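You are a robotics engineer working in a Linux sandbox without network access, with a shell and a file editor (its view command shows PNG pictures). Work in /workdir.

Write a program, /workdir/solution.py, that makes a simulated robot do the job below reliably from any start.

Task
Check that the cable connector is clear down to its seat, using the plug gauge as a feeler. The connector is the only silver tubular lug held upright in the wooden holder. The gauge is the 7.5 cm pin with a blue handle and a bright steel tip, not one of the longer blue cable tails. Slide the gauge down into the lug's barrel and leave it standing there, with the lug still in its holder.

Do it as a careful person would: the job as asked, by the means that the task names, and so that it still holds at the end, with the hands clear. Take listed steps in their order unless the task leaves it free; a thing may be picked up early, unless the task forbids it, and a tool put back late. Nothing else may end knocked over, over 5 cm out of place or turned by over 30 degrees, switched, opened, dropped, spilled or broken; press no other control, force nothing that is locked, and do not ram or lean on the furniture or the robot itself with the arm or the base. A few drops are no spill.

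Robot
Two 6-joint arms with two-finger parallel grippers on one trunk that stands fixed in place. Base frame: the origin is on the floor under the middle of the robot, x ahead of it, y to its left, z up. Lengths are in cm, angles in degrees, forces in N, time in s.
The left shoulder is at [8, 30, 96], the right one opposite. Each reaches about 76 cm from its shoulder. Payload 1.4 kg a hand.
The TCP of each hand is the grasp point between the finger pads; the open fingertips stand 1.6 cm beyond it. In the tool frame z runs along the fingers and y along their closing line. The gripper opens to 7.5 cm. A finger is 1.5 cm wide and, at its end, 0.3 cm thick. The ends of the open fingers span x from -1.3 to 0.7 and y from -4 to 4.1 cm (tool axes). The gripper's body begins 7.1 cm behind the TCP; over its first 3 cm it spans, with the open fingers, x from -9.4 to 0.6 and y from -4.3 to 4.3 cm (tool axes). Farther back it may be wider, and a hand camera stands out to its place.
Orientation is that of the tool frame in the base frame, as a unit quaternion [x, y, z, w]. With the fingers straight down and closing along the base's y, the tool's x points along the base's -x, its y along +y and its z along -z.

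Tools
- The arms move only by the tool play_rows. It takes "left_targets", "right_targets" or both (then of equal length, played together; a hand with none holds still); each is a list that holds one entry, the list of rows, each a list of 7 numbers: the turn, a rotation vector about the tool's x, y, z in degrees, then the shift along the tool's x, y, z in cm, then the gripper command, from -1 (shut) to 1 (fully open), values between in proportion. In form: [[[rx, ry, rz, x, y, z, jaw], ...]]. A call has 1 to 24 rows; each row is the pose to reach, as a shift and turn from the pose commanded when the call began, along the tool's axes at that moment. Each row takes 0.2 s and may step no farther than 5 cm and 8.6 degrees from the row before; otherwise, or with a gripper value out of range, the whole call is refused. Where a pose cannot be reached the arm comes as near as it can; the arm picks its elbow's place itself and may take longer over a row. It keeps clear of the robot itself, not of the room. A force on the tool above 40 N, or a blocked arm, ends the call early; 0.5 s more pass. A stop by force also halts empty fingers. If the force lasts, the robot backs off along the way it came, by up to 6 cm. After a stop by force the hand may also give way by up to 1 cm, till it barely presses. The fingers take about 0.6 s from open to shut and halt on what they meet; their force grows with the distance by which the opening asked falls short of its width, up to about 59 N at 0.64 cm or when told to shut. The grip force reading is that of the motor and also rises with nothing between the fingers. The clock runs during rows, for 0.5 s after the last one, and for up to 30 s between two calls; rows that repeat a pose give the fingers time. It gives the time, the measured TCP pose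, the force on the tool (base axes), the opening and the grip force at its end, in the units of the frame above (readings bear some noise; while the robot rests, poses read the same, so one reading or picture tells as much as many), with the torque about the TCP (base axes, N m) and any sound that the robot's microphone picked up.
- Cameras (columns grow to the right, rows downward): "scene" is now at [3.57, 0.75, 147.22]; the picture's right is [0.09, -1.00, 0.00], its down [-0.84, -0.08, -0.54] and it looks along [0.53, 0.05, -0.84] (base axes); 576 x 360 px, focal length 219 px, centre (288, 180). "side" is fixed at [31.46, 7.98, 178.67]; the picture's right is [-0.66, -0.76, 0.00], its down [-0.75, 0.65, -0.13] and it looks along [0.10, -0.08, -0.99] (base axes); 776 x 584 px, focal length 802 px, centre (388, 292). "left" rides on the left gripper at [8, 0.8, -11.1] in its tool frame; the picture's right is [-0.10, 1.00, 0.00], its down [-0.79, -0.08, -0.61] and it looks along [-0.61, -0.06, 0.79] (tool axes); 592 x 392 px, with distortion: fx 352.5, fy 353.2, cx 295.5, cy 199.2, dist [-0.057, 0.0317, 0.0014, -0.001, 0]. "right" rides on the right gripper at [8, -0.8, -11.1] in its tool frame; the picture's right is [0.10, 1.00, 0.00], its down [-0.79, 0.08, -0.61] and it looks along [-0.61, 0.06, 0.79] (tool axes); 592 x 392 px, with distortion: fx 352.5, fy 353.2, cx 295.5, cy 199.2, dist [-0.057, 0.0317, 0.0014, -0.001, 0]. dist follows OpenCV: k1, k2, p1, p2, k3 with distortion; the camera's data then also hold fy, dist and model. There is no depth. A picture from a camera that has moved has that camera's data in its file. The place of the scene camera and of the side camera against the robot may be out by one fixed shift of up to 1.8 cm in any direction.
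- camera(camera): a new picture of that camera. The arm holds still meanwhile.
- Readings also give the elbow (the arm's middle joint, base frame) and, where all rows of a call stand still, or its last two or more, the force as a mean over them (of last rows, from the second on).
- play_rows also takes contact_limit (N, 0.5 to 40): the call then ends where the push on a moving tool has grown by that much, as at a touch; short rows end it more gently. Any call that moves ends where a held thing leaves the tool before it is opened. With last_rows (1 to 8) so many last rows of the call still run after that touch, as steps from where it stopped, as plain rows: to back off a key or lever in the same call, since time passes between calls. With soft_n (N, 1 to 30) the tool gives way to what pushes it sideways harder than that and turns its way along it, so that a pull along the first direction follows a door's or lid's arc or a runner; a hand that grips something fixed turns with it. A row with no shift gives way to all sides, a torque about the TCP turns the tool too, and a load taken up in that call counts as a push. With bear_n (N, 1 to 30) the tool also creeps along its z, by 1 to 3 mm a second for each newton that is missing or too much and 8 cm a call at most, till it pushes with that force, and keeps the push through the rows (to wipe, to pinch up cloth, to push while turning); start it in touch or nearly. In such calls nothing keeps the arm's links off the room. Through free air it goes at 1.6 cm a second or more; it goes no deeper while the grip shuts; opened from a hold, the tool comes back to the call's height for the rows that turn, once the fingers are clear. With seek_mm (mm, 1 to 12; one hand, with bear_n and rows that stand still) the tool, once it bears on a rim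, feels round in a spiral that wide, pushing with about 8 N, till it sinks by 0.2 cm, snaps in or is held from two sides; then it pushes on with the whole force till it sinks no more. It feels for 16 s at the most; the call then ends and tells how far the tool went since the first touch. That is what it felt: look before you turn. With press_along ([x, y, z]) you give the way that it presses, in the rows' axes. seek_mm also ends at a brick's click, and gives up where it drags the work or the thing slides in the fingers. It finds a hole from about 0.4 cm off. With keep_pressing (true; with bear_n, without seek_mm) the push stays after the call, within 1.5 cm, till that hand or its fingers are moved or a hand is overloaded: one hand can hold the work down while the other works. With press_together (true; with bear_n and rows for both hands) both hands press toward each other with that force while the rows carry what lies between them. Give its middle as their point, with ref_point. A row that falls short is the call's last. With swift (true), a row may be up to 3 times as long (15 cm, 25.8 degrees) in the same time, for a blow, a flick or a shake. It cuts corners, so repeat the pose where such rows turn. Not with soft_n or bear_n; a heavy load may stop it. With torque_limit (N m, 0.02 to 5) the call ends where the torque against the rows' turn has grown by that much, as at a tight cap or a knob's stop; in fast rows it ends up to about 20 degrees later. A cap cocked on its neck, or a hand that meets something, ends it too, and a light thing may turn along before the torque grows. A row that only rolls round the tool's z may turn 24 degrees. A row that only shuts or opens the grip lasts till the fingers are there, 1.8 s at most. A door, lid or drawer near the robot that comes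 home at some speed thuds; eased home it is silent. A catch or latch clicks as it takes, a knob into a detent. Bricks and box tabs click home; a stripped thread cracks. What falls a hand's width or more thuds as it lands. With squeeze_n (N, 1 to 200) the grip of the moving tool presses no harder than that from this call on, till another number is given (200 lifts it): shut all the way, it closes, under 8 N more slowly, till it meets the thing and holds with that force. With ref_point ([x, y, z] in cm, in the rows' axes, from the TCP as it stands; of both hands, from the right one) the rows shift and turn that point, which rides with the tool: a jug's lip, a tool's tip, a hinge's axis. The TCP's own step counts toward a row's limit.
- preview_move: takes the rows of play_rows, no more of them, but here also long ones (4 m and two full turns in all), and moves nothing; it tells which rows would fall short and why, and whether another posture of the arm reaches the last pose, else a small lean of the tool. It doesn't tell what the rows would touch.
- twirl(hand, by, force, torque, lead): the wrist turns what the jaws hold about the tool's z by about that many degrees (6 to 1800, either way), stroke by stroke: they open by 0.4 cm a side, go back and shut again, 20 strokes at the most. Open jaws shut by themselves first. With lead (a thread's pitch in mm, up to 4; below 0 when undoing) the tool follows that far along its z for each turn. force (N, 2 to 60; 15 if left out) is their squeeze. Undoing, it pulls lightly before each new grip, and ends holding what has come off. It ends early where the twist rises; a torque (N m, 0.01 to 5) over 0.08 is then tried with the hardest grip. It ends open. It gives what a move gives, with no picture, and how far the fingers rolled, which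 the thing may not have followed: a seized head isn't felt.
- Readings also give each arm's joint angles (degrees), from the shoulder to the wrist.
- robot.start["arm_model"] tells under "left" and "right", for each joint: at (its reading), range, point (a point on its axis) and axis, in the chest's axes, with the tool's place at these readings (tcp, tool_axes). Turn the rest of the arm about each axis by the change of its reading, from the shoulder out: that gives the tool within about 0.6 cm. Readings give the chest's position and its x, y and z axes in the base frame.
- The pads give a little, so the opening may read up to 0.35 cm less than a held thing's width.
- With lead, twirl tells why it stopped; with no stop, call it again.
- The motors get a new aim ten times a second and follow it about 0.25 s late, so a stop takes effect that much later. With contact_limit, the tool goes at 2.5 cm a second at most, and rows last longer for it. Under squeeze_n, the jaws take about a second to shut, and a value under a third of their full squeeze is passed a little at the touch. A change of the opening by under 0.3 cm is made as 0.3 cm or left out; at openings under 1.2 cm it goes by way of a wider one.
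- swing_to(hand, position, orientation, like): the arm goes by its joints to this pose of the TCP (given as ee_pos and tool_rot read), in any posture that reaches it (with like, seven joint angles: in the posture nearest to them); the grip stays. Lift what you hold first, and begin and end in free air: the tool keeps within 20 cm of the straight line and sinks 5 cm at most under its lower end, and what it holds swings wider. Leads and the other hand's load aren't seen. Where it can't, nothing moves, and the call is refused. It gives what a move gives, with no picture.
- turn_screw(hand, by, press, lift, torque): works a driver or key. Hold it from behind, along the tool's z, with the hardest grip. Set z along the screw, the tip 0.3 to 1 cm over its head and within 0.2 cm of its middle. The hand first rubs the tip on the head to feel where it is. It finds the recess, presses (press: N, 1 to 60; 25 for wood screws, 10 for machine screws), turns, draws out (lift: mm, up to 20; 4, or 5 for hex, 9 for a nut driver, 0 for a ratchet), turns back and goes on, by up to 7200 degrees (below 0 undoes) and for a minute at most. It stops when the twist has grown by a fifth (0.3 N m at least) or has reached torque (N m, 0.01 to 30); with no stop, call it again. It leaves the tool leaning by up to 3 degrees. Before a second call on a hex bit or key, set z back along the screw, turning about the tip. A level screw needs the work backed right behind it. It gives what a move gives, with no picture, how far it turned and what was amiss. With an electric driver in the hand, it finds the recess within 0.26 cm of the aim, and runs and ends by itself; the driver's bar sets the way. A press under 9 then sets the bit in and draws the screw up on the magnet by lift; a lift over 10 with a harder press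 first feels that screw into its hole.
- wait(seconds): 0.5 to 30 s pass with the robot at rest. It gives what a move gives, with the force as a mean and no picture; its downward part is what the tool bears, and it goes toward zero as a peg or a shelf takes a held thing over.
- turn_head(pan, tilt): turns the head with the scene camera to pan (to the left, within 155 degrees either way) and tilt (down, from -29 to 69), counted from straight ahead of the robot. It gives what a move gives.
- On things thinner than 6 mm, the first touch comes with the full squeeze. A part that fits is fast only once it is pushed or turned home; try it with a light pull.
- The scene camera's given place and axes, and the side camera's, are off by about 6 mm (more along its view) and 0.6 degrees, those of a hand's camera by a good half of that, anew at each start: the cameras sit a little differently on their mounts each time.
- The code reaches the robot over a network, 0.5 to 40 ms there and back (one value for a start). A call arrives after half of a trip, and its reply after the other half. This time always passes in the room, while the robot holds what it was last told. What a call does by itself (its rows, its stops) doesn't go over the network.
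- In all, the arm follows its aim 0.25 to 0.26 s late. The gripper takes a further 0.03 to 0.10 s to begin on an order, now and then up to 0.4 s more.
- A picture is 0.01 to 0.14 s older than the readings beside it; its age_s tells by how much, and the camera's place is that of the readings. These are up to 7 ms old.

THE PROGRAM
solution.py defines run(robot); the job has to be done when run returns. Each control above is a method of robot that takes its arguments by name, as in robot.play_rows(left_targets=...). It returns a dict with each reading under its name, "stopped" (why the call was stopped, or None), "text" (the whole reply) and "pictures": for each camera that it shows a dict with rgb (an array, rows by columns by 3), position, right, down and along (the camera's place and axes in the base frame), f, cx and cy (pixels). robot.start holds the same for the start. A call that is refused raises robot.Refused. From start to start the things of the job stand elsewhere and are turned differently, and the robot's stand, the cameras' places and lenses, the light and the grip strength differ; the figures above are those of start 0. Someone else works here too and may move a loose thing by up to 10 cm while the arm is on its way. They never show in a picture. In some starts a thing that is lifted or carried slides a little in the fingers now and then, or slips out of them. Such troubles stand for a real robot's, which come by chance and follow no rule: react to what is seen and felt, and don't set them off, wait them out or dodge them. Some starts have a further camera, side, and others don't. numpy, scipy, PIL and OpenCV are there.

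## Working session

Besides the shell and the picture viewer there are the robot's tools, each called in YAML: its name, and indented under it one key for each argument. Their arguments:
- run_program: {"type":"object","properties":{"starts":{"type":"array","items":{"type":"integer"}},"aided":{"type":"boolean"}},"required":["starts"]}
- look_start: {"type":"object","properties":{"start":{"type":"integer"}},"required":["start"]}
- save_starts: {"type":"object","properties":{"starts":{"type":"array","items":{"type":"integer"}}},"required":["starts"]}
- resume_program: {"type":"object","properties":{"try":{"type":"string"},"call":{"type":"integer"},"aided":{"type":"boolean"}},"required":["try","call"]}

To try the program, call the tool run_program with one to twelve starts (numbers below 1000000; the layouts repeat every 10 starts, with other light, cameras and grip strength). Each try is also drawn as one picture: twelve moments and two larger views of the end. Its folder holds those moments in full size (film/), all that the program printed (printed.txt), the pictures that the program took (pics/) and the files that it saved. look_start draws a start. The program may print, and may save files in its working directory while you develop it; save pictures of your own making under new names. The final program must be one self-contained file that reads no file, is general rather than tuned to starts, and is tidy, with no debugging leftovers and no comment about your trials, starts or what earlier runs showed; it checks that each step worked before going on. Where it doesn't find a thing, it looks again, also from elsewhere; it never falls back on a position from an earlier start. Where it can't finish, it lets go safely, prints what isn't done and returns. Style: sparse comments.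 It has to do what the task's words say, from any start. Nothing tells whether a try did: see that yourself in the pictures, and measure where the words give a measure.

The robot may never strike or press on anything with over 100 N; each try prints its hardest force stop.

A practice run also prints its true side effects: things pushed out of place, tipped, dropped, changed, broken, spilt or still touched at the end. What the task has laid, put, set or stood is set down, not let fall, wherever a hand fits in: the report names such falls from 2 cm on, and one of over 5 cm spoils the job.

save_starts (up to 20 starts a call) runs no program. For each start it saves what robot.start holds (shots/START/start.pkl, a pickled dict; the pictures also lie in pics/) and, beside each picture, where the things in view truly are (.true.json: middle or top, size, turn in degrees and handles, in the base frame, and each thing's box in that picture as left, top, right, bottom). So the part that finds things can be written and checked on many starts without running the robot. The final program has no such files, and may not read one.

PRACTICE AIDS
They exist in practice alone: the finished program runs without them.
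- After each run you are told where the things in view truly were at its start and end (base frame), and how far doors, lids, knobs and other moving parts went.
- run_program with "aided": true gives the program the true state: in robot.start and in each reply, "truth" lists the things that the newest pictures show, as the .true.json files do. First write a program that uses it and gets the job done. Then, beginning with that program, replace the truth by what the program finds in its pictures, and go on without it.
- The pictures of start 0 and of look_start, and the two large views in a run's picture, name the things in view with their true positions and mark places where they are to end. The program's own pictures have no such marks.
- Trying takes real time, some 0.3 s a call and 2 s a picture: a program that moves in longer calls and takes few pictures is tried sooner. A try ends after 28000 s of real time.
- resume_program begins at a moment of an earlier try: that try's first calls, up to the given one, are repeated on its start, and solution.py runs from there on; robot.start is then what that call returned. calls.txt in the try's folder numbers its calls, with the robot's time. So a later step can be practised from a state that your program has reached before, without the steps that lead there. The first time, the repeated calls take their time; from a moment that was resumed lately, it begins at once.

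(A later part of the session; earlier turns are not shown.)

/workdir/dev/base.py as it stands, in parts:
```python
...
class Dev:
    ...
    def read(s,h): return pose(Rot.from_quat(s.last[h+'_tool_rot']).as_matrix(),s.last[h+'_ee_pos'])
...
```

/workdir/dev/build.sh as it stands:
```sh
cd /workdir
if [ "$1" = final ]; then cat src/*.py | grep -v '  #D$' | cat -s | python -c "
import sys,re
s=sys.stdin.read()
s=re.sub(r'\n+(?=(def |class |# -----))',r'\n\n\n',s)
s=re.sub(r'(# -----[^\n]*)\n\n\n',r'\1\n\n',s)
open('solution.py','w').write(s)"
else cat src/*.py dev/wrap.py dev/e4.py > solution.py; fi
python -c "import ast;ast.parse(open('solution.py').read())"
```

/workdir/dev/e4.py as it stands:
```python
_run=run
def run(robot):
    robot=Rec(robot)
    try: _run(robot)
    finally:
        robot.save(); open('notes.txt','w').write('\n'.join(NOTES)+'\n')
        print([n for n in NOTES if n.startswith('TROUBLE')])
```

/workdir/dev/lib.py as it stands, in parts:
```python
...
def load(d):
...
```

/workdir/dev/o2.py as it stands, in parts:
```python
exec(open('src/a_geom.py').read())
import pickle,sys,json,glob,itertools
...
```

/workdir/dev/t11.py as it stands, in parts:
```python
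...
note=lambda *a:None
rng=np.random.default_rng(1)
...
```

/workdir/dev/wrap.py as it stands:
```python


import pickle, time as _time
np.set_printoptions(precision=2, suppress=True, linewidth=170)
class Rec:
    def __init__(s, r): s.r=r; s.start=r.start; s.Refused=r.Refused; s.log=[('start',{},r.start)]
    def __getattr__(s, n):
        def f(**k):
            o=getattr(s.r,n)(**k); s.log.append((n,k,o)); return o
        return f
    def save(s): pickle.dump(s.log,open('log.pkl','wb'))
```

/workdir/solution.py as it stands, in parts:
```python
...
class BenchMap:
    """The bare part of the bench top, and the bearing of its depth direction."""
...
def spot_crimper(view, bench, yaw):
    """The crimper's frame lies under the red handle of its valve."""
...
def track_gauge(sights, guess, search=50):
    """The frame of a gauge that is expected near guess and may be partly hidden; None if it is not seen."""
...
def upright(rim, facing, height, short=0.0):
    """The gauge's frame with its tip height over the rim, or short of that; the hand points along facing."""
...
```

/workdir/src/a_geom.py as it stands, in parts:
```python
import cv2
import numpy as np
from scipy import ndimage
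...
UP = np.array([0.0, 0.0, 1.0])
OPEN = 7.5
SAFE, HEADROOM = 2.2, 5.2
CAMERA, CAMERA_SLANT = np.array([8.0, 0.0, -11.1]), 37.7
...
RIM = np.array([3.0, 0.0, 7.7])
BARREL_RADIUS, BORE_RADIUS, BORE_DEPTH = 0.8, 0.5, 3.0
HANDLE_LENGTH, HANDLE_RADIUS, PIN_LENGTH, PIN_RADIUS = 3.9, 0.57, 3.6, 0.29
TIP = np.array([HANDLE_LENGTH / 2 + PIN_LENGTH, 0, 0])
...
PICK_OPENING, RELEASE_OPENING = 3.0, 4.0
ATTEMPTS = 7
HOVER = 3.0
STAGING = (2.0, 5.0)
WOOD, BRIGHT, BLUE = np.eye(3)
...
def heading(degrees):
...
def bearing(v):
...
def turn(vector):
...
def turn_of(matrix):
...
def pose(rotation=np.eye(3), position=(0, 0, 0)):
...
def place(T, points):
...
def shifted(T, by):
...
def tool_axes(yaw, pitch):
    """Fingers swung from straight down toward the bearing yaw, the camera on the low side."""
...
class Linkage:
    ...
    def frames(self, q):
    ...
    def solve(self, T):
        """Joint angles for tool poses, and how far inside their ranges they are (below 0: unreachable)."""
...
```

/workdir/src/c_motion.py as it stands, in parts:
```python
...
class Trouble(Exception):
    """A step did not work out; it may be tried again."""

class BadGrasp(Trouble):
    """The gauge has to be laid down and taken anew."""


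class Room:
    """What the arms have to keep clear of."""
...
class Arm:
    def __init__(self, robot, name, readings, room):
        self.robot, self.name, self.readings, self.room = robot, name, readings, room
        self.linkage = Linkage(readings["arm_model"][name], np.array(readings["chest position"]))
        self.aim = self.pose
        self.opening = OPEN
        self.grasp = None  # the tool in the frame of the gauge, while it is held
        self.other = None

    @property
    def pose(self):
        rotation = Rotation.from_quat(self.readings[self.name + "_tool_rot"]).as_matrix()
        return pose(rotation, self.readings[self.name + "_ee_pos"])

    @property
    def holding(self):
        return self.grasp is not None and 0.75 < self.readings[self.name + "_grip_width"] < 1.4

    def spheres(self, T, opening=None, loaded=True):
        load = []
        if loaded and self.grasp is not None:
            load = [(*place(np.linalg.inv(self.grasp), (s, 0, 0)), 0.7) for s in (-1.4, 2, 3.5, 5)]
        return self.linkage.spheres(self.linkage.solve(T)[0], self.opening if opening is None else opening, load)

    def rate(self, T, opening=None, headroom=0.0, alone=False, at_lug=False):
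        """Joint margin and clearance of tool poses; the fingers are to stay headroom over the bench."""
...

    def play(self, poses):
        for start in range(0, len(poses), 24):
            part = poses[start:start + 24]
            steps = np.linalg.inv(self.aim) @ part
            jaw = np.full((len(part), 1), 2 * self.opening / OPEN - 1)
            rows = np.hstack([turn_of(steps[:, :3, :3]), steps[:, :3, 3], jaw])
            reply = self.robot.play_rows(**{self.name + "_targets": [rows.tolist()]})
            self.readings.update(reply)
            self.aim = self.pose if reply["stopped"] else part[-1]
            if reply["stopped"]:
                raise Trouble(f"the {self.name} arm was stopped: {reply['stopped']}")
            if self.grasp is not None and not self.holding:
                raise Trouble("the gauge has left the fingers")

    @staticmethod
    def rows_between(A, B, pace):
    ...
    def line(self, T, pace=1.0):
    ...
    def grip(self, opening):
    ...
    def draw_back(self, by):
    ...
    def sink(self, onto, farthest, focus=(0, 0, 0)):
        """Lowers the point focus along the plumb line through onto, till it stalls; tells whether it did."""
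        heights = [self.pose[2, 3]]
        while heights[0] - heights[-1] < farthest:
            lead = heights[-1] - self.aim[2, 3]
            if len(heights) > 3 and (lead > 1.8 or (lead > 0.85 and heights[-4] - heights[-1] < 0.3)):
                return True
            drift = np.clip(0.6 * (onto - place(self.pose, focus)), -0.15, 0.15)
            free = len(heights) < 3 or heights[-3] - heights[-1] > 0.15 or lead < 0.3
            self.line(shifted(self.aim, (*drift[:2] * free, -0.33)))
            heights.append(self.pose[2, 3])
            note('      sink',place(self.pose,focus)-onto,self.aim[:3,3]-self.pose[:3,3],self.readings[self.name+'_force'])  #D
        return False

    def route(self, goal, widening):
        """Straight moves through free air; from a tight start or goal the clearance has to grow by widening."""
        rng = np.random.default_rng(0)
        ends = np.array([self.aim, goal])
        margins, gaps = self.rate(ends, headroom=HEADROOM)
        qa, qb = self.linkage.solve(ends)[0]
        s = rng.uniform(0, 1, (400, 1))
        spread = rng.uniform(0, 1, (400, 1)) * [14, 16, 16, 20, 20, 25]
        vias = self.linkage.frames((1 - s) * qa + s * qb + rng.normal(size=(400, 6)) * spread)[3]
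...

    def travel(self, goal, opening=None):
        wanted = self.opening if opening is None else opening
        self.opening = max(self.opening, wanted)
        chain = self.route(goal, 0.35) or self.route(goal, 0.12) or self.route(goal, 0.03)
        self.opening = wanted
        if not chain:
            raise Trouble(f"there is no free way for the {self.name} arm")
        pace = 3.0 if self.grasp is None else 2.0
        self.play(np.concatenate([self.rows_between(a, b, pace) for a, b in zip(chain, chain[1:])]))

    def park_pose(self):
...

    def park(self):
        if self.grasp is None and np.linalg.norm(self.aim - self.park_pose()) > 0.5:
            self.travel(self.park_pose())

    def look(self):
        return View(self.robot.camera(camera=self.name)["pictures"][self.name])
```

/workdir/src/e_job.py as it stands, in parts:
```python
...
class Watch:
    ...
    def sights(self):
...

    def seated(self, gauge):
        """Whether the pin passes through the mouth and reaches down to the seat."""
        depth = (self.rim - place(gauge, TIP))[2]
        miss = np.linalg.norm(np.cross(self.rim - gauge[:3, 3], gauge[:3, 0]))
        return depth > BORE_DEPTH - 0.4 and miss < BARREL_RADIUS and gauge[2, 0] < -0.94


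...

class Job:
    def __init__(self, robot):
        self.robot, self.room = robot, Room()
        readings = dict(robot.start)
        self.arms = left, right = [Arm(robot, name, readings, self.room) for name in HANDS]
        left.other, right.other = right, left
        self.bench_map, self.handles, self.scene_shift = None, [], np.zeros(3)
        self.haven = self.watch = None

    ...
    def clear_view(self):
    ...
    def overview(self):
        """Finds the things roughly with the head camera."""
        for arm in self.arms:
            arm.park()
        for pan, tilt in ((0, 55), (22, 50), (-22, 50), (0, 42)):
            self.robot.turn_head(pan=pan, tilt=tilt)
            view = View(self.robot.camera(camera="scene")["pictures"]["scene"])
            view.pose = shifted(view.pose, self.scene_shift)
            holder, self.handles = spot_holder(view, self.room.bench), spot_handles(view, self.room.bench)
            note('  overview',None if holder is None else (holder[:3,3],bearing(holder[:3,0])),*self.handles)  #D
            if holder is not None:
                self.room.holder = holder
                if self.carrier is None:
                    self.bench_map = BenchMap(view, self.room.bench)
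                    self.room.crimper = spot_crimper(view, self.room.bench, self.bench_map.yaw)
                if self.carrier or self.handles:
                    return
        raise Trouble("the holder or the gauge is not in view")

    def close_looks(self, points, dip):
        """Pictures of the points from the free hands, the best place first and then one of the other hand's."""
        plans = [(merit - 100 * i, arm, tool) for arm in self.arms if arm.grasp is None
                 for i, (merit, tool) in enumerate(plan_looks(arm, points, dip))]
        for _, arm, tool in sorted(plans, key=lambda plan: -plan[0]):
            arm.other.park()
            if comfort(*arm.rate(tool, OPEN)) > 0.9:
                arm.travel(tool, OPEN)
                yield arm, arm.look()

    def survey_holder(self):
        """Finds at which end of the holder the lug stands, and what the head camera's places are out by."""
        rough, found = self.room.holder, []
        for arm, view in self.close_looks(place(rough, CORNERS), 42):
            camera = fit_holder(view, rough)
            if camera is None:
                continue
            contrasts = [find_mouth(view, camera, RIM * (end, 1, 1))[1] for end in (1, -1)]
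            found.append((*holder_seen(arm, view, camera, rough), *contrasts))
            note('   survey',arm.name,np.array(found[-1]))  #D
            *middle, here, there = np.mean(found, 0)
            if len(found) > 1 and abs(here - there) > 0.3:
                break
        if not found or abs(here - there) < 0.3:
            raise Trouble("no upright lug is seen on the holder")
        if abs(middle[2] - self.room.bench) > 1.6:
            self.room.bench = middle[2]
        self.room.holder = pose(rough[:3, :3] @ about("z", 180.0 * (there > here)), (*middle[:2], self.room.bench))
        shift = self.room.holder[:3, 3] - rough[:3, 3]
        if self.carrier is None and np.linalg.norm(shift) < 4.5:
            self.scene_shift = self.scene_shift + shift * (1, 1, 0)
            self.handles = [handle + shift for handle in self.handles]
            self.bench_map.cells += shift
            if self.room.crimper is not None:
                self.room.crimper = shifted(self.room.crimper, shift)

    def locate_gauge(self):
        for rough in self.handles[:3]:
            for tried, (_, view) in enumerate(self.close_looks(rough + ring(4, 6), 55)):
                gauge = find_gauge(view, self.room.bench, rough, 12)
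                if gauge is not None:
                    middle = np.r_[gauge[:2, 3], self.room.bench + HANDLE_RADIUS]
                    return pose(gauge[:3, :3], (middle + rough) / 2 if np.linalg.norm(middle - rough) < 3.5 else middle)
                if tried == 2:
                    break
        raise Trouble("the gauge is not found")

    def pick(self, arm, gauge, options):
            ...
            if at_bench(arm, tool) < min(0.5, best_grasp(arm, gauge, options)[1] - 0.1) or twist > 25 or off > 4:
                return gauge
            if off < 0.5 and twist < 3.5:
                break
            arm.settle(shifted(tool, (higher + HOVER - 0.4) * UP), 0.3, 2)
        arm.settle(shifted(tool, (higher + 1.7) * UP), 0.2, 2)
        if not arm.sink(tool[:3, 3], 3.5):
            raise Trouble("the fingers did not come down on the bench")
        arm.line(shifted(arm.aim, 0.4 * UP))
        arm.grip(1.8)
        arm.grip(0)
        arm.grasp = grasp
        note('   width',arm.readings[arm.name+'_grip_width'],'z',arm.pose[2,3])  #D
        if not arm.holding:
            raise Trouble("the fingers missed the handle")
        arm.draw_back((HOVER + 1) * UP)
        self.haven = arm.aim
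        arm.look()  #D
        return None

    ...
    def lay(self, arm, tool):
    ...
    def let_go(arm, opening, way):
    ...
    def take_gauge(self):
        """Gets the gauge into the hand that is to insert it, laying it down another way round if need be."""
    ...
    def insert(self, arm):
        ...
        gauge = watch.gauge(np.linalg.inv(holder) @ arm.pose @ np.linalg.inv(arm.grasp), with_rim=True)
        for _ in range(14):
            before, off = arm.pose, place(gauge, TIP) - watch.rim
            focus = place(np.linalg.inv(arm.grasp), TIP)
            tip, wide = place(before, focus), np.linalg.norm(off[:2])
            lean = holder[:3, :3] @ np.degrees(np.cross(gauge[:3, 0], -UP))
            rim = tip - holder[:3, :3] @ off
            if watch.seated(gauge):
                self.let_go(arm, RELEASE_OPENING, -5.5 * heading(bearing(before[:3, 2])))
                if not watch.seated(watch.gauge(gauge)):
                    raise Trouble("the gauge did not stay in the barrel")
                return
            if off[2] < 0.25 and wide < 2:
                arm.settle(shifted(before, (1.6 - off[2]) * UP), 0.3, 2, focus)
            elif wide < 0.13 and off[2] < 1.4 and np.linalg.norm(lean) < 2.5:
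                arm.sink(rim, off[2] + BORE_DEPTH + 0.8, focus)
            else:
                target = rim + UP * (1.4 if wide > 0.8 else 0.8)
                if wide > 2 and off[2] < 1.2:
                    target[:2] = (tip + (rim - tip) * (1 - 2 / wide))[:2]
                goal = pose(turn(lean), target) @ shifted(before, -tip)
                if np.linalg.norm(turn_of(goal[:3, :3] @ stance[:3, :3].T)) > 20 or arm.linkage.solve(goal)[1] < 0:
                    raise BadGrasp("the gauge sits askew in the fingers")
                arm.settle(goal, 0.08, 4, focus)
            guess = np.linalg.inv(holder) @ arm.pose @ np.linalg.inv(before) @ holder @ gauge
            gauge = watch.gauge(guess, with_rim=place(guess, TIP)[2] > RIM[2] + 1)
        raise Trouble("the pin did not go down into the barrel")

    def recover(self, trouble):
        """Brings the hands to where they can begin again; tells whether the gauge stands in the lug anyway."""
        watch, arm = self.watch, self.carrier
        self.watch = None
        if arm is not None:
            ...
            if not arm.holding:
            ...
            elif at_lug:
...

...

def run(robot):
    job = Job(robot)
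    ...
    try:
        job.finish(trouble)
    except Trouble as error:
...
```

```bash
cd /workdir; python - <<'E'
s=open('src/c_motion.py').read()
a=s.index("    def route(self, goal, widening):"); b=s.index("    def travel(self")
new='''    def waypoints(self, ends):
        """Poses to go by: backed off from the ends, and scattered about the way between them."""
        backed = [shifted(T, d * np.array(way)) for T in ends for d in (3, 7)
                  for way in (UP, -T[:3, 2], (-1, 0, 0), UP - T[:3, 2], UP - (1, 0, 0))]
        s, spread = self.rng.uniform(0, 1, (2, 400, 1))
        qa, qb = self.linkage.solve(ends)[0]
        joints = (1 - s) * qa + s * qb + self.rng.normal(size=(400, 6)) * spread * [12, 14, 14, 18, 18, 22]
        by_joints = self.linkage.frames(joints)[3]
        offsets = spread * self.rng.normal((-4, 0, 5), (6, 5, 5), (400, 3))
        by_shift = pose(by_joints[:, :3, :3], (1 - s) * ends[0, :3, 3] + s * ends[1, :3, 3] + offsets)
        return np.concatenate([backed, self.rng.permutation(np.concatenate([by_joints, by_shift]))])

    def route(self, goal, widening):
        """Straight moves through free air; from a tight start or goal the clearance has to grow by widening."""
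        ends = np.array([self.aim, goal])
        margins, gaps = self.rate(ends, headroom=HEADROOM)

        def spare(poses):
            margin, gap = self.rate(poses, headroom=HEADROOM)
            away = np.linalg.norm(poses[:, None, :3, 3] - ends[:, :3, 3], axis=-1)
            return np.minimum(margin - np.minimum(1.5, (margins + widening * away).min(1)) + 0.5,
                              gap - np.minimum(SAFE, (gaps + widening * away).min(1)) + 0.3)

        @cache
        def free(i, j):
            path = self.rows_between(nodes[i], nodes[j], 1.2)
            joints = np.vstack([q[i], self.linkage.solve(path)[0]])
            return spare(path).min() > 0 and np.abs(np.diff(joints, axis=0)).max() < 15

        nodes = self.waypoints(ends)
        nodes = np.concatenate([ends, nodes[spare(nodes) > 0.6][:160]])
        q, p = self.linkage.solve(nodes)[0], nodes[:, :3, 3]
        length = np.linalg.norm(p[:, None] - p, axis=-1) + np.abs(q[:, None] - q).max(-1) / 4
        cost = length * (1 + length / 15) + 2
        if self.grasp is not None:
            stray = np.maximum(p[:, 2] - p[:2, 2].max(), 0) + np.maximum(p[:2, 0].min() - p[:, 0], 0)
            cost += stray[:, None] + stray
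        for _ in range(400):
            total, before = dijkstra(cost, indices=0, return_predecessors=True)
            if np.isinf(total[1]):
                break
            chain = [1]
            while chain[0] != 0:
                chain.insert(0, before[chain[0]])
            blocked = [(i, j) for i, j in zip(chain, chain[1:]) if not free(i, j)]
            for i, j in blocked:
                cost[i, j] = cost[j, i] = 0
            if not blocked:
                short = [0]
                while short[-1] != 1:
                    short.append(next(j for j in chain[::-1] if free(short[-1], j)))
                return list(nodes[short])
        note('    no route',self.name,widening,margins,gaps)  #D
        return None

'''
s=s[:a]+new+s[b:]
s=s.replace("        self.other = None\n","        self.other = None\n        self.rng = np.random.default_rng(0)\n")
open('src/c_motion.py','w').write(s)
s=open('src/a_geom.py').read()
s=s.replace("import cv2\n","from functools import cache\n\nimport cv2\n",1)
open('src/a_geom.py','w').write(s)
E
python --version
export OMP_NUM_THREADS=1; (python dev/t11.py 5 3 0 > /tmp/a.txt & python dev/t11.py 7 6 9 >/tmp/b.txt; wait); cat /tmp/a.txt /tmp/b.txt
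```

```text
Python 3.13.15
5 pick [0 0 0 0 0 0 0 0] t 0.2 max 0.2 nodes 2.8 len 1.01 max 1.04
5 carry [0 0 0 0 0 1 0 0] t 0.7 max 4.3 nodes 2.6 len 1.03 max 1.24
5 post [0 0 0 0 0 0 0 0] t 0.1 max 0.2 nodes 2.0 len 1.00 max 1.00
5 post2 [0 0 0 0 0 0 0 0] t 0.1 max 0.1 nodes 2.0 len 1.00 max 1.00
5 home [0 0 0 0 0 0 0 0] t 0.1 max 0.2 nodes 2.4 len 1.01 max 1.05
3 pick [0 0 0 0 0 0 0 0 0 0 0 0] t 0.2 max 0.3 nodes 2.7 len 1.02 max 1.07
3 carry [0 0 0 0 0 0 0 0 0 0 0 0] t 0.4 max 1.6 nodes 3.2 len 1.04 max 1.15
3 post [0 0 0 0 0 0 0 0 0 0 0 0] t 0.1 max 0.2 nodes 2.0 len 1.00 max 1.00
3 post2 [0 0 0 0 0 0 0 0 0 0 0 0] t 0.1 max 0.2 nodes 2.0 len 1.00 max 1.00
3 home [0 0 0 0 0 0 0 0 0 0 0 0] t 0.2 max 0.2 nodes 2.4 len 1.00 max 1.01
0 pick [0 0 0 0 0 0 0 0 0 0 0] t 0.2 max 0.2 nodes 2.5 len 1.01 max 1.07
0 carry [0 0 0 0 0 0 0 0 0 0 0] t 0.2 max 0.2 nodes 2.8 len 1.01 max 1.04
0 post [0 0 0 0 0 0 0 0 0 0 0] t 0.1 max 0.1 nodes 2.0 len 1.00 max 1.00
0 post2 [0 0 0 0 0 0 0 0 0 0 0] t 0.1 max 0.1 nodes 2.0 len 1.00 max 1.00
0 home [0 0 0 0 0 0 0 0 0 0 0] t 0.1 max 0.1 nodes 2.0 len 1.00 max 1.00
7 pick [0 0 0 0 0 0 0 0] t 0.1 max 0.2 nodes 2.2 len 1.00 max 1.01
7 carry [0 0 0 0 0 0 0 0] t 0.2 max 0.2 nodes 3.0 len 1.02 max 1.07
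7 post [0 0 0 0 0 0 0 0] t 0.1 max 0.2 nodes 2.0 len 1.00 max 1.00
7 post2 [0 0 0 0 0 0 0 0] t 0.1 max 0.1 nodes 2.0 len 1.00 max 1.00
7 home [0 0 0 0 0 0 0 0] t 0.1 max 0.2 nodes 2.0 len 1.00 max 1.00
6 pick [0 0 0 0 0 0 0 0 0 0 0 0] t 0.2 max 0.4 nodes 2.6 len 1.01 max 1.04
6 carry [0 0 0 0 0 0 0 0 0 0 0 0] t 0.3 max 0.6 nodes 3.5 len 1.05 max 1.16
6 post [0 0 0 0 0 0 0 0 0 0 0 0] t 0.1 max 0.2 nodes 2.0 len 1.00 max 1.00
6 post2 [0 0 0 0 0 0 0 0 0 0 0 0] t 0.1 max 0.1 nodes 2.0 len 1.00 max 1.00
6 home [0 0 0 0 0 0 0 0 0 0 0 0] t 0.1 max 0.2 nodes 2.0 len 1.00 max 1.00
9 pick [0 0 0 0] t 0.2 max 0.2 nodes 3.0 len 1.01 max 1.02
9 carry [0 0 0 0] t 0.2 max 0.2 nodes 3.0 len 1.01 max 1.02
9 post [0 0 0 0] t 0.2 max 0.2 nodes 2.0 len 1.00 max 1.00
9 post2 [0 0 0 0] t 0.1 max 0.1 nodes 2.0 len 1.00 max 1.00
9 home [0 0 0 0] t 0.1 max 0.1 nodes 2.0 len 1.00 max 1.00
```

```bash
cd /workdir; for i in 1 2 4 9; do echo == $i; grep -E "tip|rim|track|insertion|width|survey|support" runs/007_start$i/notes.txt; done
```

```text
== 1
    holder support 0.8
   survey left [47.37  1.22 84.15  1.92  0.01]
    holder support 0.82
   survey right [47.62  1.64 83.48  0.96 -0.01]
   insertion left 10.31 -80.0 1.83 [20. 90.] [26. 20.] [29. 32.] [2.53 1.95] [3.51 3.7 ]
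   insertion right 10.0 40.0 1.83 [-90. -30.] [26. 26.] [29. 32.] [2.19 2.26] [5.11 0.33]
   width 1.0 z 85.7
   width 1.04 z 85.64
   insertion left 10.31 -80.0 1.83 [20. 90.] [26. 20.] [29. 32.] [2.53 1.95] [3.51 3.7 ]
    holder support 0.67
    holder support 0.77
   rim [ 3.   -0.    7.68] [1.12 0.75]
    track [0.64 0.87]
   tip [5.52 1.09 1.79] lean [-0.16  4.41] tool [46.41 10.66 99.26]
    holder support 0.8
    holder support 0.65
   rim [ 2.98 -0.01  7.68] [0.84 1.31]
    track [0.87 0.58]
   tip [-0.22  0.18  1.26] lean [-0.51 -0.15] tool [46.99  5.13 98.76]
    holder support 0.65
    holder support 0.78
    track [0.59 0.85]
   tip [-0.2   0.09  0.86] lean [-0.64 -0.29] tool [47.14  5.27 98.39]
    holder support 0.79
    holder support 0.65
    track [0.83 0.61]
   tip [ 0.05 -0.08  0.73] lean [-0.53 -0.29] tool [47.28  5.49 98.25]
    holder support 0.65
    holder support 0.79
    track [0.66 0.93]
   tip [-0.25 -0.51 -3.05] lean [-0.71 -3.33] tool [47.34  5.24 94.38]
    holder support 0.78
    holder support 0.66
    track [0.87 0.93]
   tip [-0.18 -0.46 -3.1 ] lean [ 8.86 -8.07] tool [46.23 10.54 93.63]
== 2
    holder support 0.78
   survey left [46.78  4.85 83.91  1.99  0.02]
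    holder support 0.7
   survey right [47.04  3.41 84.21  1.72  0.15]
   insertion left 9.88 -90.0 1.83 [ 0. 70.] [20. 20.] [29. 32.] [2.48 1.92] [1.17 3.7 ]
   insertion right 10.33 50.0 1.83 [-90. -20.] [20. 26.] [29. 32.] [3.   2.26] [4.93 1.42]
   width 0.92 z 85.6
   width 1.06 z 85.51
   insertion left 9.88 -90.0 1.83 [ 0. 70.] [20. 20.] [29. 32.] [2.48 1.92] [1.17 3.7 ]
    holder support 0.67
    holder support 0.78
   rim [ 3.   -0.03  7.66] [0.81 1.14]
    track [0.6  0.85]
   tip [4.99 0.36 2.69] lean [ 0.63 -0.37] tool [46.84 13.31 99.29]
    holder support 0.8
    holder support 0.67
   rim [3.   0.02 7.69] [1.2 0.8]
    track [0.88 0.57]
   tip [-0.21  0.13  1.27] lean [-1.57  0.91] tool [47.22  8.4  97.95]
    holder support 0.68
    holder support 0.8
    track [0.56 0.86]
   tip [ 0.07 -0.08  0.96] lean [ 0.31 -0.14] tool [47.29  8.5  97.61]
    holder support 0.82
    holder support 0.67
    track [0.89 0.6 ]
   tip [-0.21 -0.39 -3.07] lean [-0.79 -4.96] tool [47.18  8.35 93.48]
    holder support 0.67
    holder support 0.79
    track [0.9  0.89]
   tip [ 0.03 -0.21 -3.12] lean [ 0.75 -0.9 ] tool [47.08 13.82 93.35]
== 4
    holder support 0.75
   survey right [ 51.97 -19.34  83.92   2.01   0.01]
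    holder support 0.77
   survey left [ 51.69 -19.83  83.97   1.31   0.01]
   insertion left 9.7 -50.0 1.83 [20. 70.] [26. 26.] [32. 32.] [2.26 2.9 ] [2.74 3.92]
   insertion right 10.25 70.0 1.83 [-80. -10.] [20. 20.] [32. 32.] [2.61 2.4 ] [6.7 1.7]
   width 0.92 z 86.22
   width 1.12 z 86.15
   insertion left 9.7 -50.0 1.83 [20. 70.] [26. 26.] [32. 32.] [2.26 2.9 ] [2.74 3.92]
    holder support 0.67
    holder support 0.77
   rim [ 3.03 -0.02  7.68] [1.4 1.5]
    track [0.52 0.57]
   tip [4.73 2.87 0.8 ] lean [ 5.89 -1.62] tool [ 48.03 -11.77  98.45]
    holder support 0.8
    holder support 0.69
   rim [3.02 0.   7.69] [1.55 1.4 ]
    track [0.58 0.46]
   tip [1.52 1.2  1.34] lean [ 1.19 -0.63] tool [ 50.03 -14.26  98.94]
    holder support 0.69
    holder support 0.8
   rim [ 3.05 -0.02  7.69] [1.49 1.63]
    track [0.45 0.63]
   tip [-0.04 -0.16  1.6 ] lean [-2.21  0.24] tool [ 51.31 -15.69  99.2 ]
    holder support 0.8
    holder support 0.69
    track [0.64 0.54]
   tip [ 0.22 -0.18  0.91] lean [-0.62  0.08] tool [ 51.12 -15.82  98.56]
    holder support 0.68
    holder support 0.8
    track [0.5  0.64]
   tip [-0.06 -0.04  0.93] lean [-0.73 -0.04] tool [ 50.96 -16.07  98.55]
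    holder support 0.78
    holder support 0.67
    track [0.57 0.53]
   tip [-0.16 -0.45 -3.08] lean [-0.93 -3.6 ] tool [ 51.05 -16.08  94.44]
    holder support 0.66
    holder support 0.73
    track [0.89 0.83]
   tip [-0.33 -0.2  -3.08] lean [ 7.13 -0.3 ] tool [ 47.49 -11.94  93.3 ]
== 9
    holder support 0.71
   survey right [62.32 -6.92 84.77  0.93  0.11]
    holder support 0.68
   survey left [61.95 -8.6  84.52  0.72  0.01]
   insertion left 10.25 -80.0 1.83 [-10.  60.] [26. 26.] [32. 32.] [2.26 2.21] [1.81 3.92]
   insertion right 9.23 50.0 1.83 [-60. -20.] [20. 26.] [29. 32.] [3.   2.26] [4.17 1.41]
   width 0.92 z 86.41
   width 1.03 z 85.92
   insertion left 9.84 -70.0 1.83 [ 0. 60.] [20. 26.] [29. 32.] [2.25 2.21] [1.16 3.92]
    holder support 0.71
    holder support 0.83
   rim [ 3.02 -0.04  7.68] [0.97 1.52]
    track [0.61 0.67]
   tip [5.35 1.69 1.35] lean [-0.18  3.21] tool [60.31  1.11 99.4 ]
    holder support 0.8
    holder support 0.69
   rim [ 3.   -0.03  7.67] [1.55 1.03]
    track [0.71 0.6 ]
   tip [0.08 0.05 1.37] lean [-0.13 -0.8 ] tool [61.58 -4.24 99.51]
    holder support 0.72
    holder support 0.79
    track [0.6  0.72]
   tip [-0.12 -0.47 -3.06] lean [ 0.08 -3.51] tool [61.78 -4.47 95.06]
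    holder support 0.79
    holder support 0.71
    track [0.8  0.92]
   tip [-0.06 -0.3  -3.17] lean [ 0.76 -0.26] tool [60.57  0.73 93.87]
```

```bash
cd /workdir; cp -r src src_v7; python - <<'E'
s=open('src/c_motion.py').read()
def rep(a,b,n=1):
    global s
    assert s.count(a)>=1,a
    s=s.replace(a,b) if n==0 else s.replace(a,b,n)
rep('''class BadGrasp(Trouble):
    """The gauge has to be laid down and taken anew."""


''','')
rep('''        self.aim = self.pose
        self.opening = OPEN
''','''        self.aim, self.aim_known = self.pose, True
        self.opening = OPEN
''')
rep('''    @property
    def holding(self):
        return self.grasp is not None and 0.75 < self.readings[self.name + "_grip_width"] < 1.4
''','''    @property
    def width(self):
        return self.readings[self.name + "_grip_width"]

    @property
    def holding(self):
        return self.grasp is not None and 0.75 < self.width < 1.4
''')
rep('''            reply = self.robot.play_rows(**{self.name + "_targets": [rows.tolist()]})
            self.readings.update(reply)
            self.aim = self.pose if reply["stopped"] else part[-1]
            if reply["stopped"]:
                raise Trouble(f"the {self.name} arm was stopped: {reply['stopped']}")
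            if self.grasp is not None and not self.holding:
                raise Trouble("the gauge has left the fingers")
''','''            laden = self.width > EMPTY
            self.order(self.robot.play_rows, part[-1], **{self.name + "_targets": [rows.tolist()]})
            if self.grasp is not None and laden and self.width <= EMPTY:
                raise Trouble("the gauge has left the fingers")
''')
rep('''    def play(self, poses):''','''    def order(self, control, aim, **arguments):
        try:
            reply = control(**arguments)
        except self.robot.Refused as refusal:
            raise Trouble(f"a move of the {self.name} arm was refused: {refusal}") from refusal
        self.readings.update(reply)
        self.aim = aim
        if reply["stopped"]:
            self.aim, self.aim_known = self.pose, False
            raise Trouble(f"the {self.name} arm was stopped: {reply['stopped']}")

    def play(self, poses):''')
rep('''(lead > 0.85 and heights[-4] - heights[-1] < 0.3)):
                return True''','''(lead > 0.85 and heights[-4] - heights[-1] < 0.3)):
                self.line(shifted(self.aim, 0.5 * UP))
                return True''')
rep('''        chain = self.route(goal, 0.35) or self.route(goal, 0.12) or self.route(goal, 0.03)
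''','''        chain = next(filter(None, (self.route(goal, widening) for widening in (0.35, 0.2, 0.12, 0.03))), None)
''')
rep('''    def park(self):
        if self.grasp is None and np.linalg.norm(self.aim - self.park_pose()) > 0.5:
            self.travel(self.park_pose())
''','''    def park(self):
        """Rows count from the last aim, which a stop leaves unknown; here in free air it is set anew."""
        goal = self.park_pose()
        if self.grasp is None and np.linalg.norm(self.aim - goal) > 0.5:
            self.travel(goal)
        if self.grasp is None and not self.aim_known:
            self.aim_known = True
            self.order(self.robot.swing_to, goal, hand=self.name, position=goal[:3, 3].tolist(),
                       orientation=Rotation.from_matrix(goal[:3, :3]).as_quat().tolist(),
                       like=list(self.readings[self.name + "_joint angles"]))
''')
open('src/c_motion.py','w').write(s)

s=open('src/a_geom.py').read()
rep("OPEN = 7.5\n","OPEN, EMPTY = 7.5, 0.25\n")
open('src/a_geom.py','w').write(s)

s=open('src/e_job.py').read()
rep('''    def seated(self, gauge):
        """Whether the pin passes through the mouth and reaches down to the seat."""
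        depth = (self.rim - place(gauge, TIP))[2]
        miss = np.linalg.norm(np.cross(self.rim - gauge[:3, 3], gauge[:3, 0]))
        return depth > BORE_DEPTH - 0.4 and miss < BARREL_RADIUS and gauge[2, 0] < -0.94
''','''    def seated(self, gauge, play=0.0):
        """Whether the pin passes through the mouth and ends at the seat; the lug has some play in its slot."""
        depth = (self.rim - place(gauge, TIP))[2]
        miss = np.linalg.norm(np.cross(self.rim - gauge[:3, 3], gauge[:3, 0]))
        return abs(depth - BORE_DEPTH) < 0.5 + play / 3 and miss < BARREL_RADIUS + play and gauge[2, 0] < -0.88
''')
rep('''            if holder is not None:
                self.room.holder = holder
                if self.carrier is None:
                    self.bench_map = BenchMap(view, self.room.bench)
                    self.room.crimper = spot_crimper(view, self.room.bench, self.bench_map.yaw)
                if self.carrier or self.handles:
                    return
        raise Trouble("the holder or the gauge is not in view")
''','''            if holder is not None:
                self.room.holder, self.bench_map = holder, BenchMap(view, self.room.bench)
                self.room.crimper = spot_crimper(view, self.room.bench, self.bench_map.yaw)
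                return
        raise Trouble("the holder is not in view")
''')
rep('''        """Pictures of the points from the free hands, the best place first and then one of the other hand's."""
        plans = [(merit - 100 * i, arm, tool) for arm in self.arms if arm.grasp is None
''','''        """Pictures of the points from the hands, the best place first and then one of the other hand's."""
        plans = [(merit - 100 * i, arm, tool) for arm in self.arms
''')
rep("        if self.carrier is None and np.linalg.norm(shift) < 4.5:","        if np.linalg.norm(shift) < 4.5:")
rep('''        for rough in self.handles[:3]:
''','''        around_holder = place(self.room.holder, [(9, 0, HANDLE_RADIUS), (-9, 0, HANDLE_RADIUS)])
        for rough in [*self.handles[:3], *around_holder]:
''')
rep('''        arm.line(shifted(arm.aim, 0.4 * UP))
        arm.grip(1.8)
        arm.grip(0)
        arm.grasp = grasp
''','''        arm.grip(1.8)
        arm.grip(0)
        arm.grasp, self.haven = grasp, tool
''')
rep('''        if not arm.holding:
            raise Trouble("the fingers missed the handle")
        arm.draw_back((HOVER + 1) * UP)
        self.haven = arm.aim
''','''        if not arm.holding:
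            self.let_go(arm, PICK_OPENING, LIFT)
            raise Trouble("the fingers missed the handle")
        arm.draw_back(LIFT)
''')
rep('''        arm.line(shifted(arm.aim, 0.4 * UP))
        self.let_go(arm, PICK_OPENING, (HOVER + 1) * UP)
''','''        self.let_go(arm, PICK_OPENING, LIFT)
''')
rep('''                self.let_go(arm, RELEASE_OPENING, -5.5 * heading(bearing(before[:3, 2])))
                if not watch.seated(watch.gauge(gauge)):
''','''                self.let_go(arm, RELEASE_OPENING, way_back(arm))
                if not watch.seated(watch.gauge(gauge), LUG_PLAY):
''')
rep('raise BadGrasp(','raise Trouble(')
a=s.index("    def recover(self"); b=s.index("def run(robot)")
s=s[:a]+'''    def free_hands(self):
        """Lays a gauge that is still held down where it was taken, and brings the fingers into free air."""
        arm = self.carrier
        if arm is not None:
            tip = place(arm.pose @ np.linalg.inv(arm.grasp), TIP) - place(self.room.holder, RIM)
            at_lug = self.watch is not None and np.linalg.norm(tip[:2]) < 3.5
            if arm.width <= EMPTY:
                self.let_go(arm, PICK_OPENING, at_lug * way_back(arm))
            else:
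                if at_lug:
                    arm.draw_back(max(2.5 - tip[2], 0.5) * UP)
                    arm.draw_back(way_back(arm))
                self.watch = None
                arm.other.park()
                self.lay(arm, self.haven)
        for arm in self.arms:
            if arm.pose[2, 3] < self.room.bench + 3:
                arm.draw_back(LIFT)

    def seated_after_all(self):
        watch, self.watch = self.watch, None
        gauge = watch and track_gauge(watch.sights(), upright(watch.rim, 0, -BORE_DEPTH), 35)
        return gauge is not None and watch.seated(gauge, LUG_PLAY)

    def work(self):
        """Returns None once the job is done, or else the last trouble."""
        trouble = None
        for _ in range(ATTEMPTS):
            try:
                if trouble is None:
                    self.clear_view()
                else:
                    self.free_hands()
                    if self.seated_after_all():
                        return None
                self.overview()
                self.survey_holder()
                self.take_gauge()
                self.insert(self.carrier)
                return None
            except Trouble as error:
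                trouble = error
                note('TROUBLE',error)  #D
        return trouble

    def finish(self):
        self.free_hands()
        for arm in sorted(self.arms, key=lambda arm: arm.opening < OPEN):
            arm.park()


'''+s[b:]
rep("job.finish(trouble)","job.finish()")
rep('''class Job:''','''def way_back(arm):
    return 0.7 * UP - 5.5 * heading(bearing(arm.pose[:3, 2]))


class Job:''')
open('src/e_job.py','w').write(s)
s=open('src/a_geom.py').read()
rep("HOVER = 3.0\n","HOVER, LIFT = 3.0, 4.0 * UP\n")
rep("BARREL_RADIUS, BORE_RADIUS, BORE_DEPTH = 0.8, 0.5, 3.0","BARREL_RADIUS, BORE_DEPTH, LUG_PLAY = 0.8, 3.0, 0.9")
open('src/a_geom.py','w').write(s)
E
grep -n BORE_RADIUS src/*.py; python - <<'E'
import pickle
L=pickle.load(open('/workdir/runs/007_start5/log.pkl','rb'))
print(L[0][2].keys()); print(L[1][2].keys()); print(L[1][2]['text'])
E
cat > dev/e5.py <<'E'
def run(robot):
    job=Job(robot); job.clear_view()
    for a in job.arms:
        print(a.name,'before',(a.pose-a.aim)[:3,3],turn_of(a.pose[:3,:3]@a.aim[:3,:3].T))
        T=pose(tool_axes(0,20),(40,30*np.sign(a.aim[1,3]),100)); a.travel(T)
        print('at T',(a.pose-a.aim)[:3,3],turn_of(a.pose[:3,:3]@a.aim[:3,:3].T))
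        a.aim=shifted(a.aim,(1,1,1))@pose(turn([2,2,0])); a.aim_known=False
        a.travel(a.park_pose())
        print('spoilt',(a.pose-a.aim)[:3,3],turn_of(a.pose[:3,:3]@a.aim[:3,:3].T))
        a.park(); print(a.readings['text'][:300])
        print('resync',(a.pose-a.aim)[:3,3],turn_of(a.pose[:3,:3]@a.aim[:3,:3].T))
        a.travel(T)
        print('at T',(a.pose-a.aim)[:3,3],turn_of(a.pose[:3,:3]@a.aim[:3,:3].T))
        a.park()
E
cat src/*.py dev/wrap.py dev/e5.py > solution.py
```

```text
dict_keys(['stopped', 'text', 'time_s', 'left_ee_pos', 'left_tool_rot', 'left_force', 'left_wrist_torque', 'left_grip_width', 'left_finger_force', 'left_joint angles', 'left_elbow', 'right_ee_pos', 'right_tool_rot', 'right_force', 'right_wrist_torque', 'right_grip_width', 'right_finger_force', 'right_joint angles', 'right_elbow', 'chest position', 'chest axes', 'head pan, tilt', 'pictures', 'arm_model'])
dict_keys(['stopped', 'text', 'time_s', 'left_ee_pos', 'left_tool_rot', 'left_force', 'left_wrist_torque', 'left_grip_width', 'left_finger_force', 'left_joint angles', 'left_elbow', 'right_ee_pos', 'right_tool_rot', 'right_force', 'right_wrist_torque', 'right_grip_width', 'right_finger_force', 'right_joint angles', 'right_elbow', "left joints allow a turn about the tool's z of", 'chest position', 'chest axes', 'head pan, tilt', 'pictures'])
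time_s: 1.4
left_ee_pos: [34.6, 30.04, 94.72]
left_tool_rot: [0.002, 0.996, 0.001, 0.09]
left_force: [3.3, -0.4, 1.7]
left_wrist_torque: [0.04, -0.01, 0.06]
left_grip_width: 7.51
left_finger_force: 0.1
left_joint angles: [0.0, 3.5, 0.0, 107.5, 58.7, 90.1, -0.2]
left_elbow: [9.6, 30.01, 122.31]
right_ee_pos: [39.93, -30.01, 88.43]
right_tool_rot: [-0.004, 1.0, -0.003, 0.004]
right_force: [-0.1, -0.3, 0.5]
right_wrist_torque: [0.0, -0.02, 0.0]
right_grip_width: 7.51
right_finger_force: 0.0
right_joint angles: [0.3, 26.8, 0.0, 93.2, 59.5, 90.4, -0.2]
right_elbow: [19.9, -29.9, 119.6]
left joints allow a turn about the tool's z of: [120.0, -120.0]
chest position: [0.01, -0.01, 96.01]
chest axes: [[1.0, 0.0, 0.0], [0.0, 1.0, 0.0], [0.0, 0.0, 1.0]]
head pan, tilt: [-30.7, 52.5]
```

run_program:
  starts: [0]
  aided: true

```text
start 0: the program ran to its end; ended at 21 s after 14 calls; force stops 0; side effects: none; picture: runs/008_start0/film.png
truly, at the start (base frame, cm): plug gauge middle [47.6, 13.1, 84.5], turned -152.0 degrees; first lug barrel top [52.0, -2.4, 88.7], turned -180.0 degrees; stripped tail middle [50.0, -22.4, 84.6], turned -90.0 degrees; stripped tail middle [55.0, -22.4, 84.6], turned -90.0 degrees; wire brush middle [55.0, 45.0, 86.0], turned -90.0 degrees; lug holder middle [52.0, -5.4, 85.5], turned -180.0 degrees; lug crimper pointer middle [68.0, 21.5, 91.5], turned to 0.0 degrees (shut 0.0, open 240.0); large aluminium cable lug middle [52.0, -2.4, 88.2], turned -180.0 degrees; sleeved joint middle [49.0, -65.0, 85.1], turned -90.0 degrees; sponge middle [77.0, -35.0, 85.6]; lug crimper release valve middle [64.4, -1.5, 91.4], turned to 90.0 degrees (shut 0.0, open 90.0); sleeved joint middle [55.0, -65.0, 85.1], turned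 -90.0 degrees; lug crimper pump lever middle [67.2, -8.5, 105.4], turned to -0.0 degrees (shut 0.0, open 32.0); lug top drawer middle [61.9, 55.0, 66.3], slid to 0.0 (shut 0.0, open 36.0); gland top drawer middle [61.9, 5.0, 66.3], slid to 0.0 (shut 0.0, open 36.0); lug crimper die middle [73.0, 4.8, 92.1], slid to 0.0 (shut 0.0, open 4.0)
truly, at the end (base frame, cm): plug gauge middle [47.6, 13.1, 84.5], turned -152.0 degrees; first lug barrel top [52.0, -2.4, 88.7], turned -180.0 degrees; wire brush middle [55.0, 45.0, 86.0], turned -90.0 degrees; stripped tail middle [50.0, -22.4, 84.6], turned -90.0 degrees; sleeved joint middle [49.0, -65.0, 85.1], turned -90.0 degrees; stripped tail middle [55.0, -22.4, 84.6], turned -90.0 degrees; sleeved joint middle [55.0, -65.0, 85.1], turned -90.0 degrees; lug crimper pointer middle [68.0, 21.5, 91.5], turned to 0.0 degrees (shut 0.0, open 240.0)
truly, parts that move: lug crimper pointer turns from 0 (shut) to 240 (open) degrees: 0 at the start, 0 to 0 on the way, 0 at the end; lug crimper release valve turns from 0 (shut) to 90 (open) degrees: 90 at the start, 90 to 90 on the way, 90 at the end; lug crimper pump lever turns from 0 (shut) to 32 (open) degrees: -0 at the start, -0 to -0 on the way, -0 at the end; lug top drawer slides from 0 (shut) to 360 (open) mm: 0 at the start, 0 to 0 on the way, 0 at the end; gland top drawer slides from 0 (shut) to 360 (open) mm: 0 at the start, 0 to 0 on the way, 0 at the end; lug crimper die slides from 0 (shut) to 40 (open) mm: 0 at the start, 0 to 0 on the way, 0 at the end
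left before [-0.1   0.03 -0.01] [-0.09  0.5  -0.08]
at T [-0.2   0.13  0.12] [-0.03 -0.73  0.81]
spoilt [-1.21 -1.28 -1.13] [ 1.89 -1.5   0.2 ]
time_s: 10.0
left_ee_pos: [30.03, 40.01, 101.88]
left_tool_rot: [-0.166, 0.938, 0.055, 0.3]
left_force: [-2.2, -3.3, -3.7]
left_wrist_torque: [0.06, -0.07, 0.08]
left_grip_width: 7.5
left_finger_force: 0.0
left_joint angles: [-23.2, -25.1, 0.0, 119.5, 50.2, 88.5, -2.6]
left_elbow: [-2.51, 26.4, 119.
resync [ 0.03  0.01 -0.12] [ 0.37 -0.41  0.14]
at T [0.01 0.06 0.05] [ 0.33 -0.39  0.76]
right before [-0.06  0.03  0.1 ] [-0.19  0.15 -0.01]
at T [-0.02 -0.06  0.02] [-0.09 -0.28 -0.13]
spoilt [-0.78 -1.15 -1.62] [ 1.8  -1.75  0.37]
time_s: 17.8
left_ee_pos: [29.97, 39.95, 101.95]
left_tool_rot: [-0.166, 0.94, 0.054, 0.292]
left_force: [1.2, 0.3, 1.4]
left_wrist_torque: [-0.03, 0.09, 0.04]
left_grip_width: 7.5
left_finger_force: 0.1
left_joint angles: [-22.9, -24.4, 0.0, 118.5, 51.4, 88.7, -2.5]
left_elbow: [-2.21, 26.5, 119.99
resync [-0.04  0.   -0.15] [ 0.04 -0.22  0.22]
at T [-0.12 -0.04  0.04] [ 0.02 -0.17 -0.11]
```

```bash
cd /workdir; sh dev/build.sh
```

```text
(no output)
```

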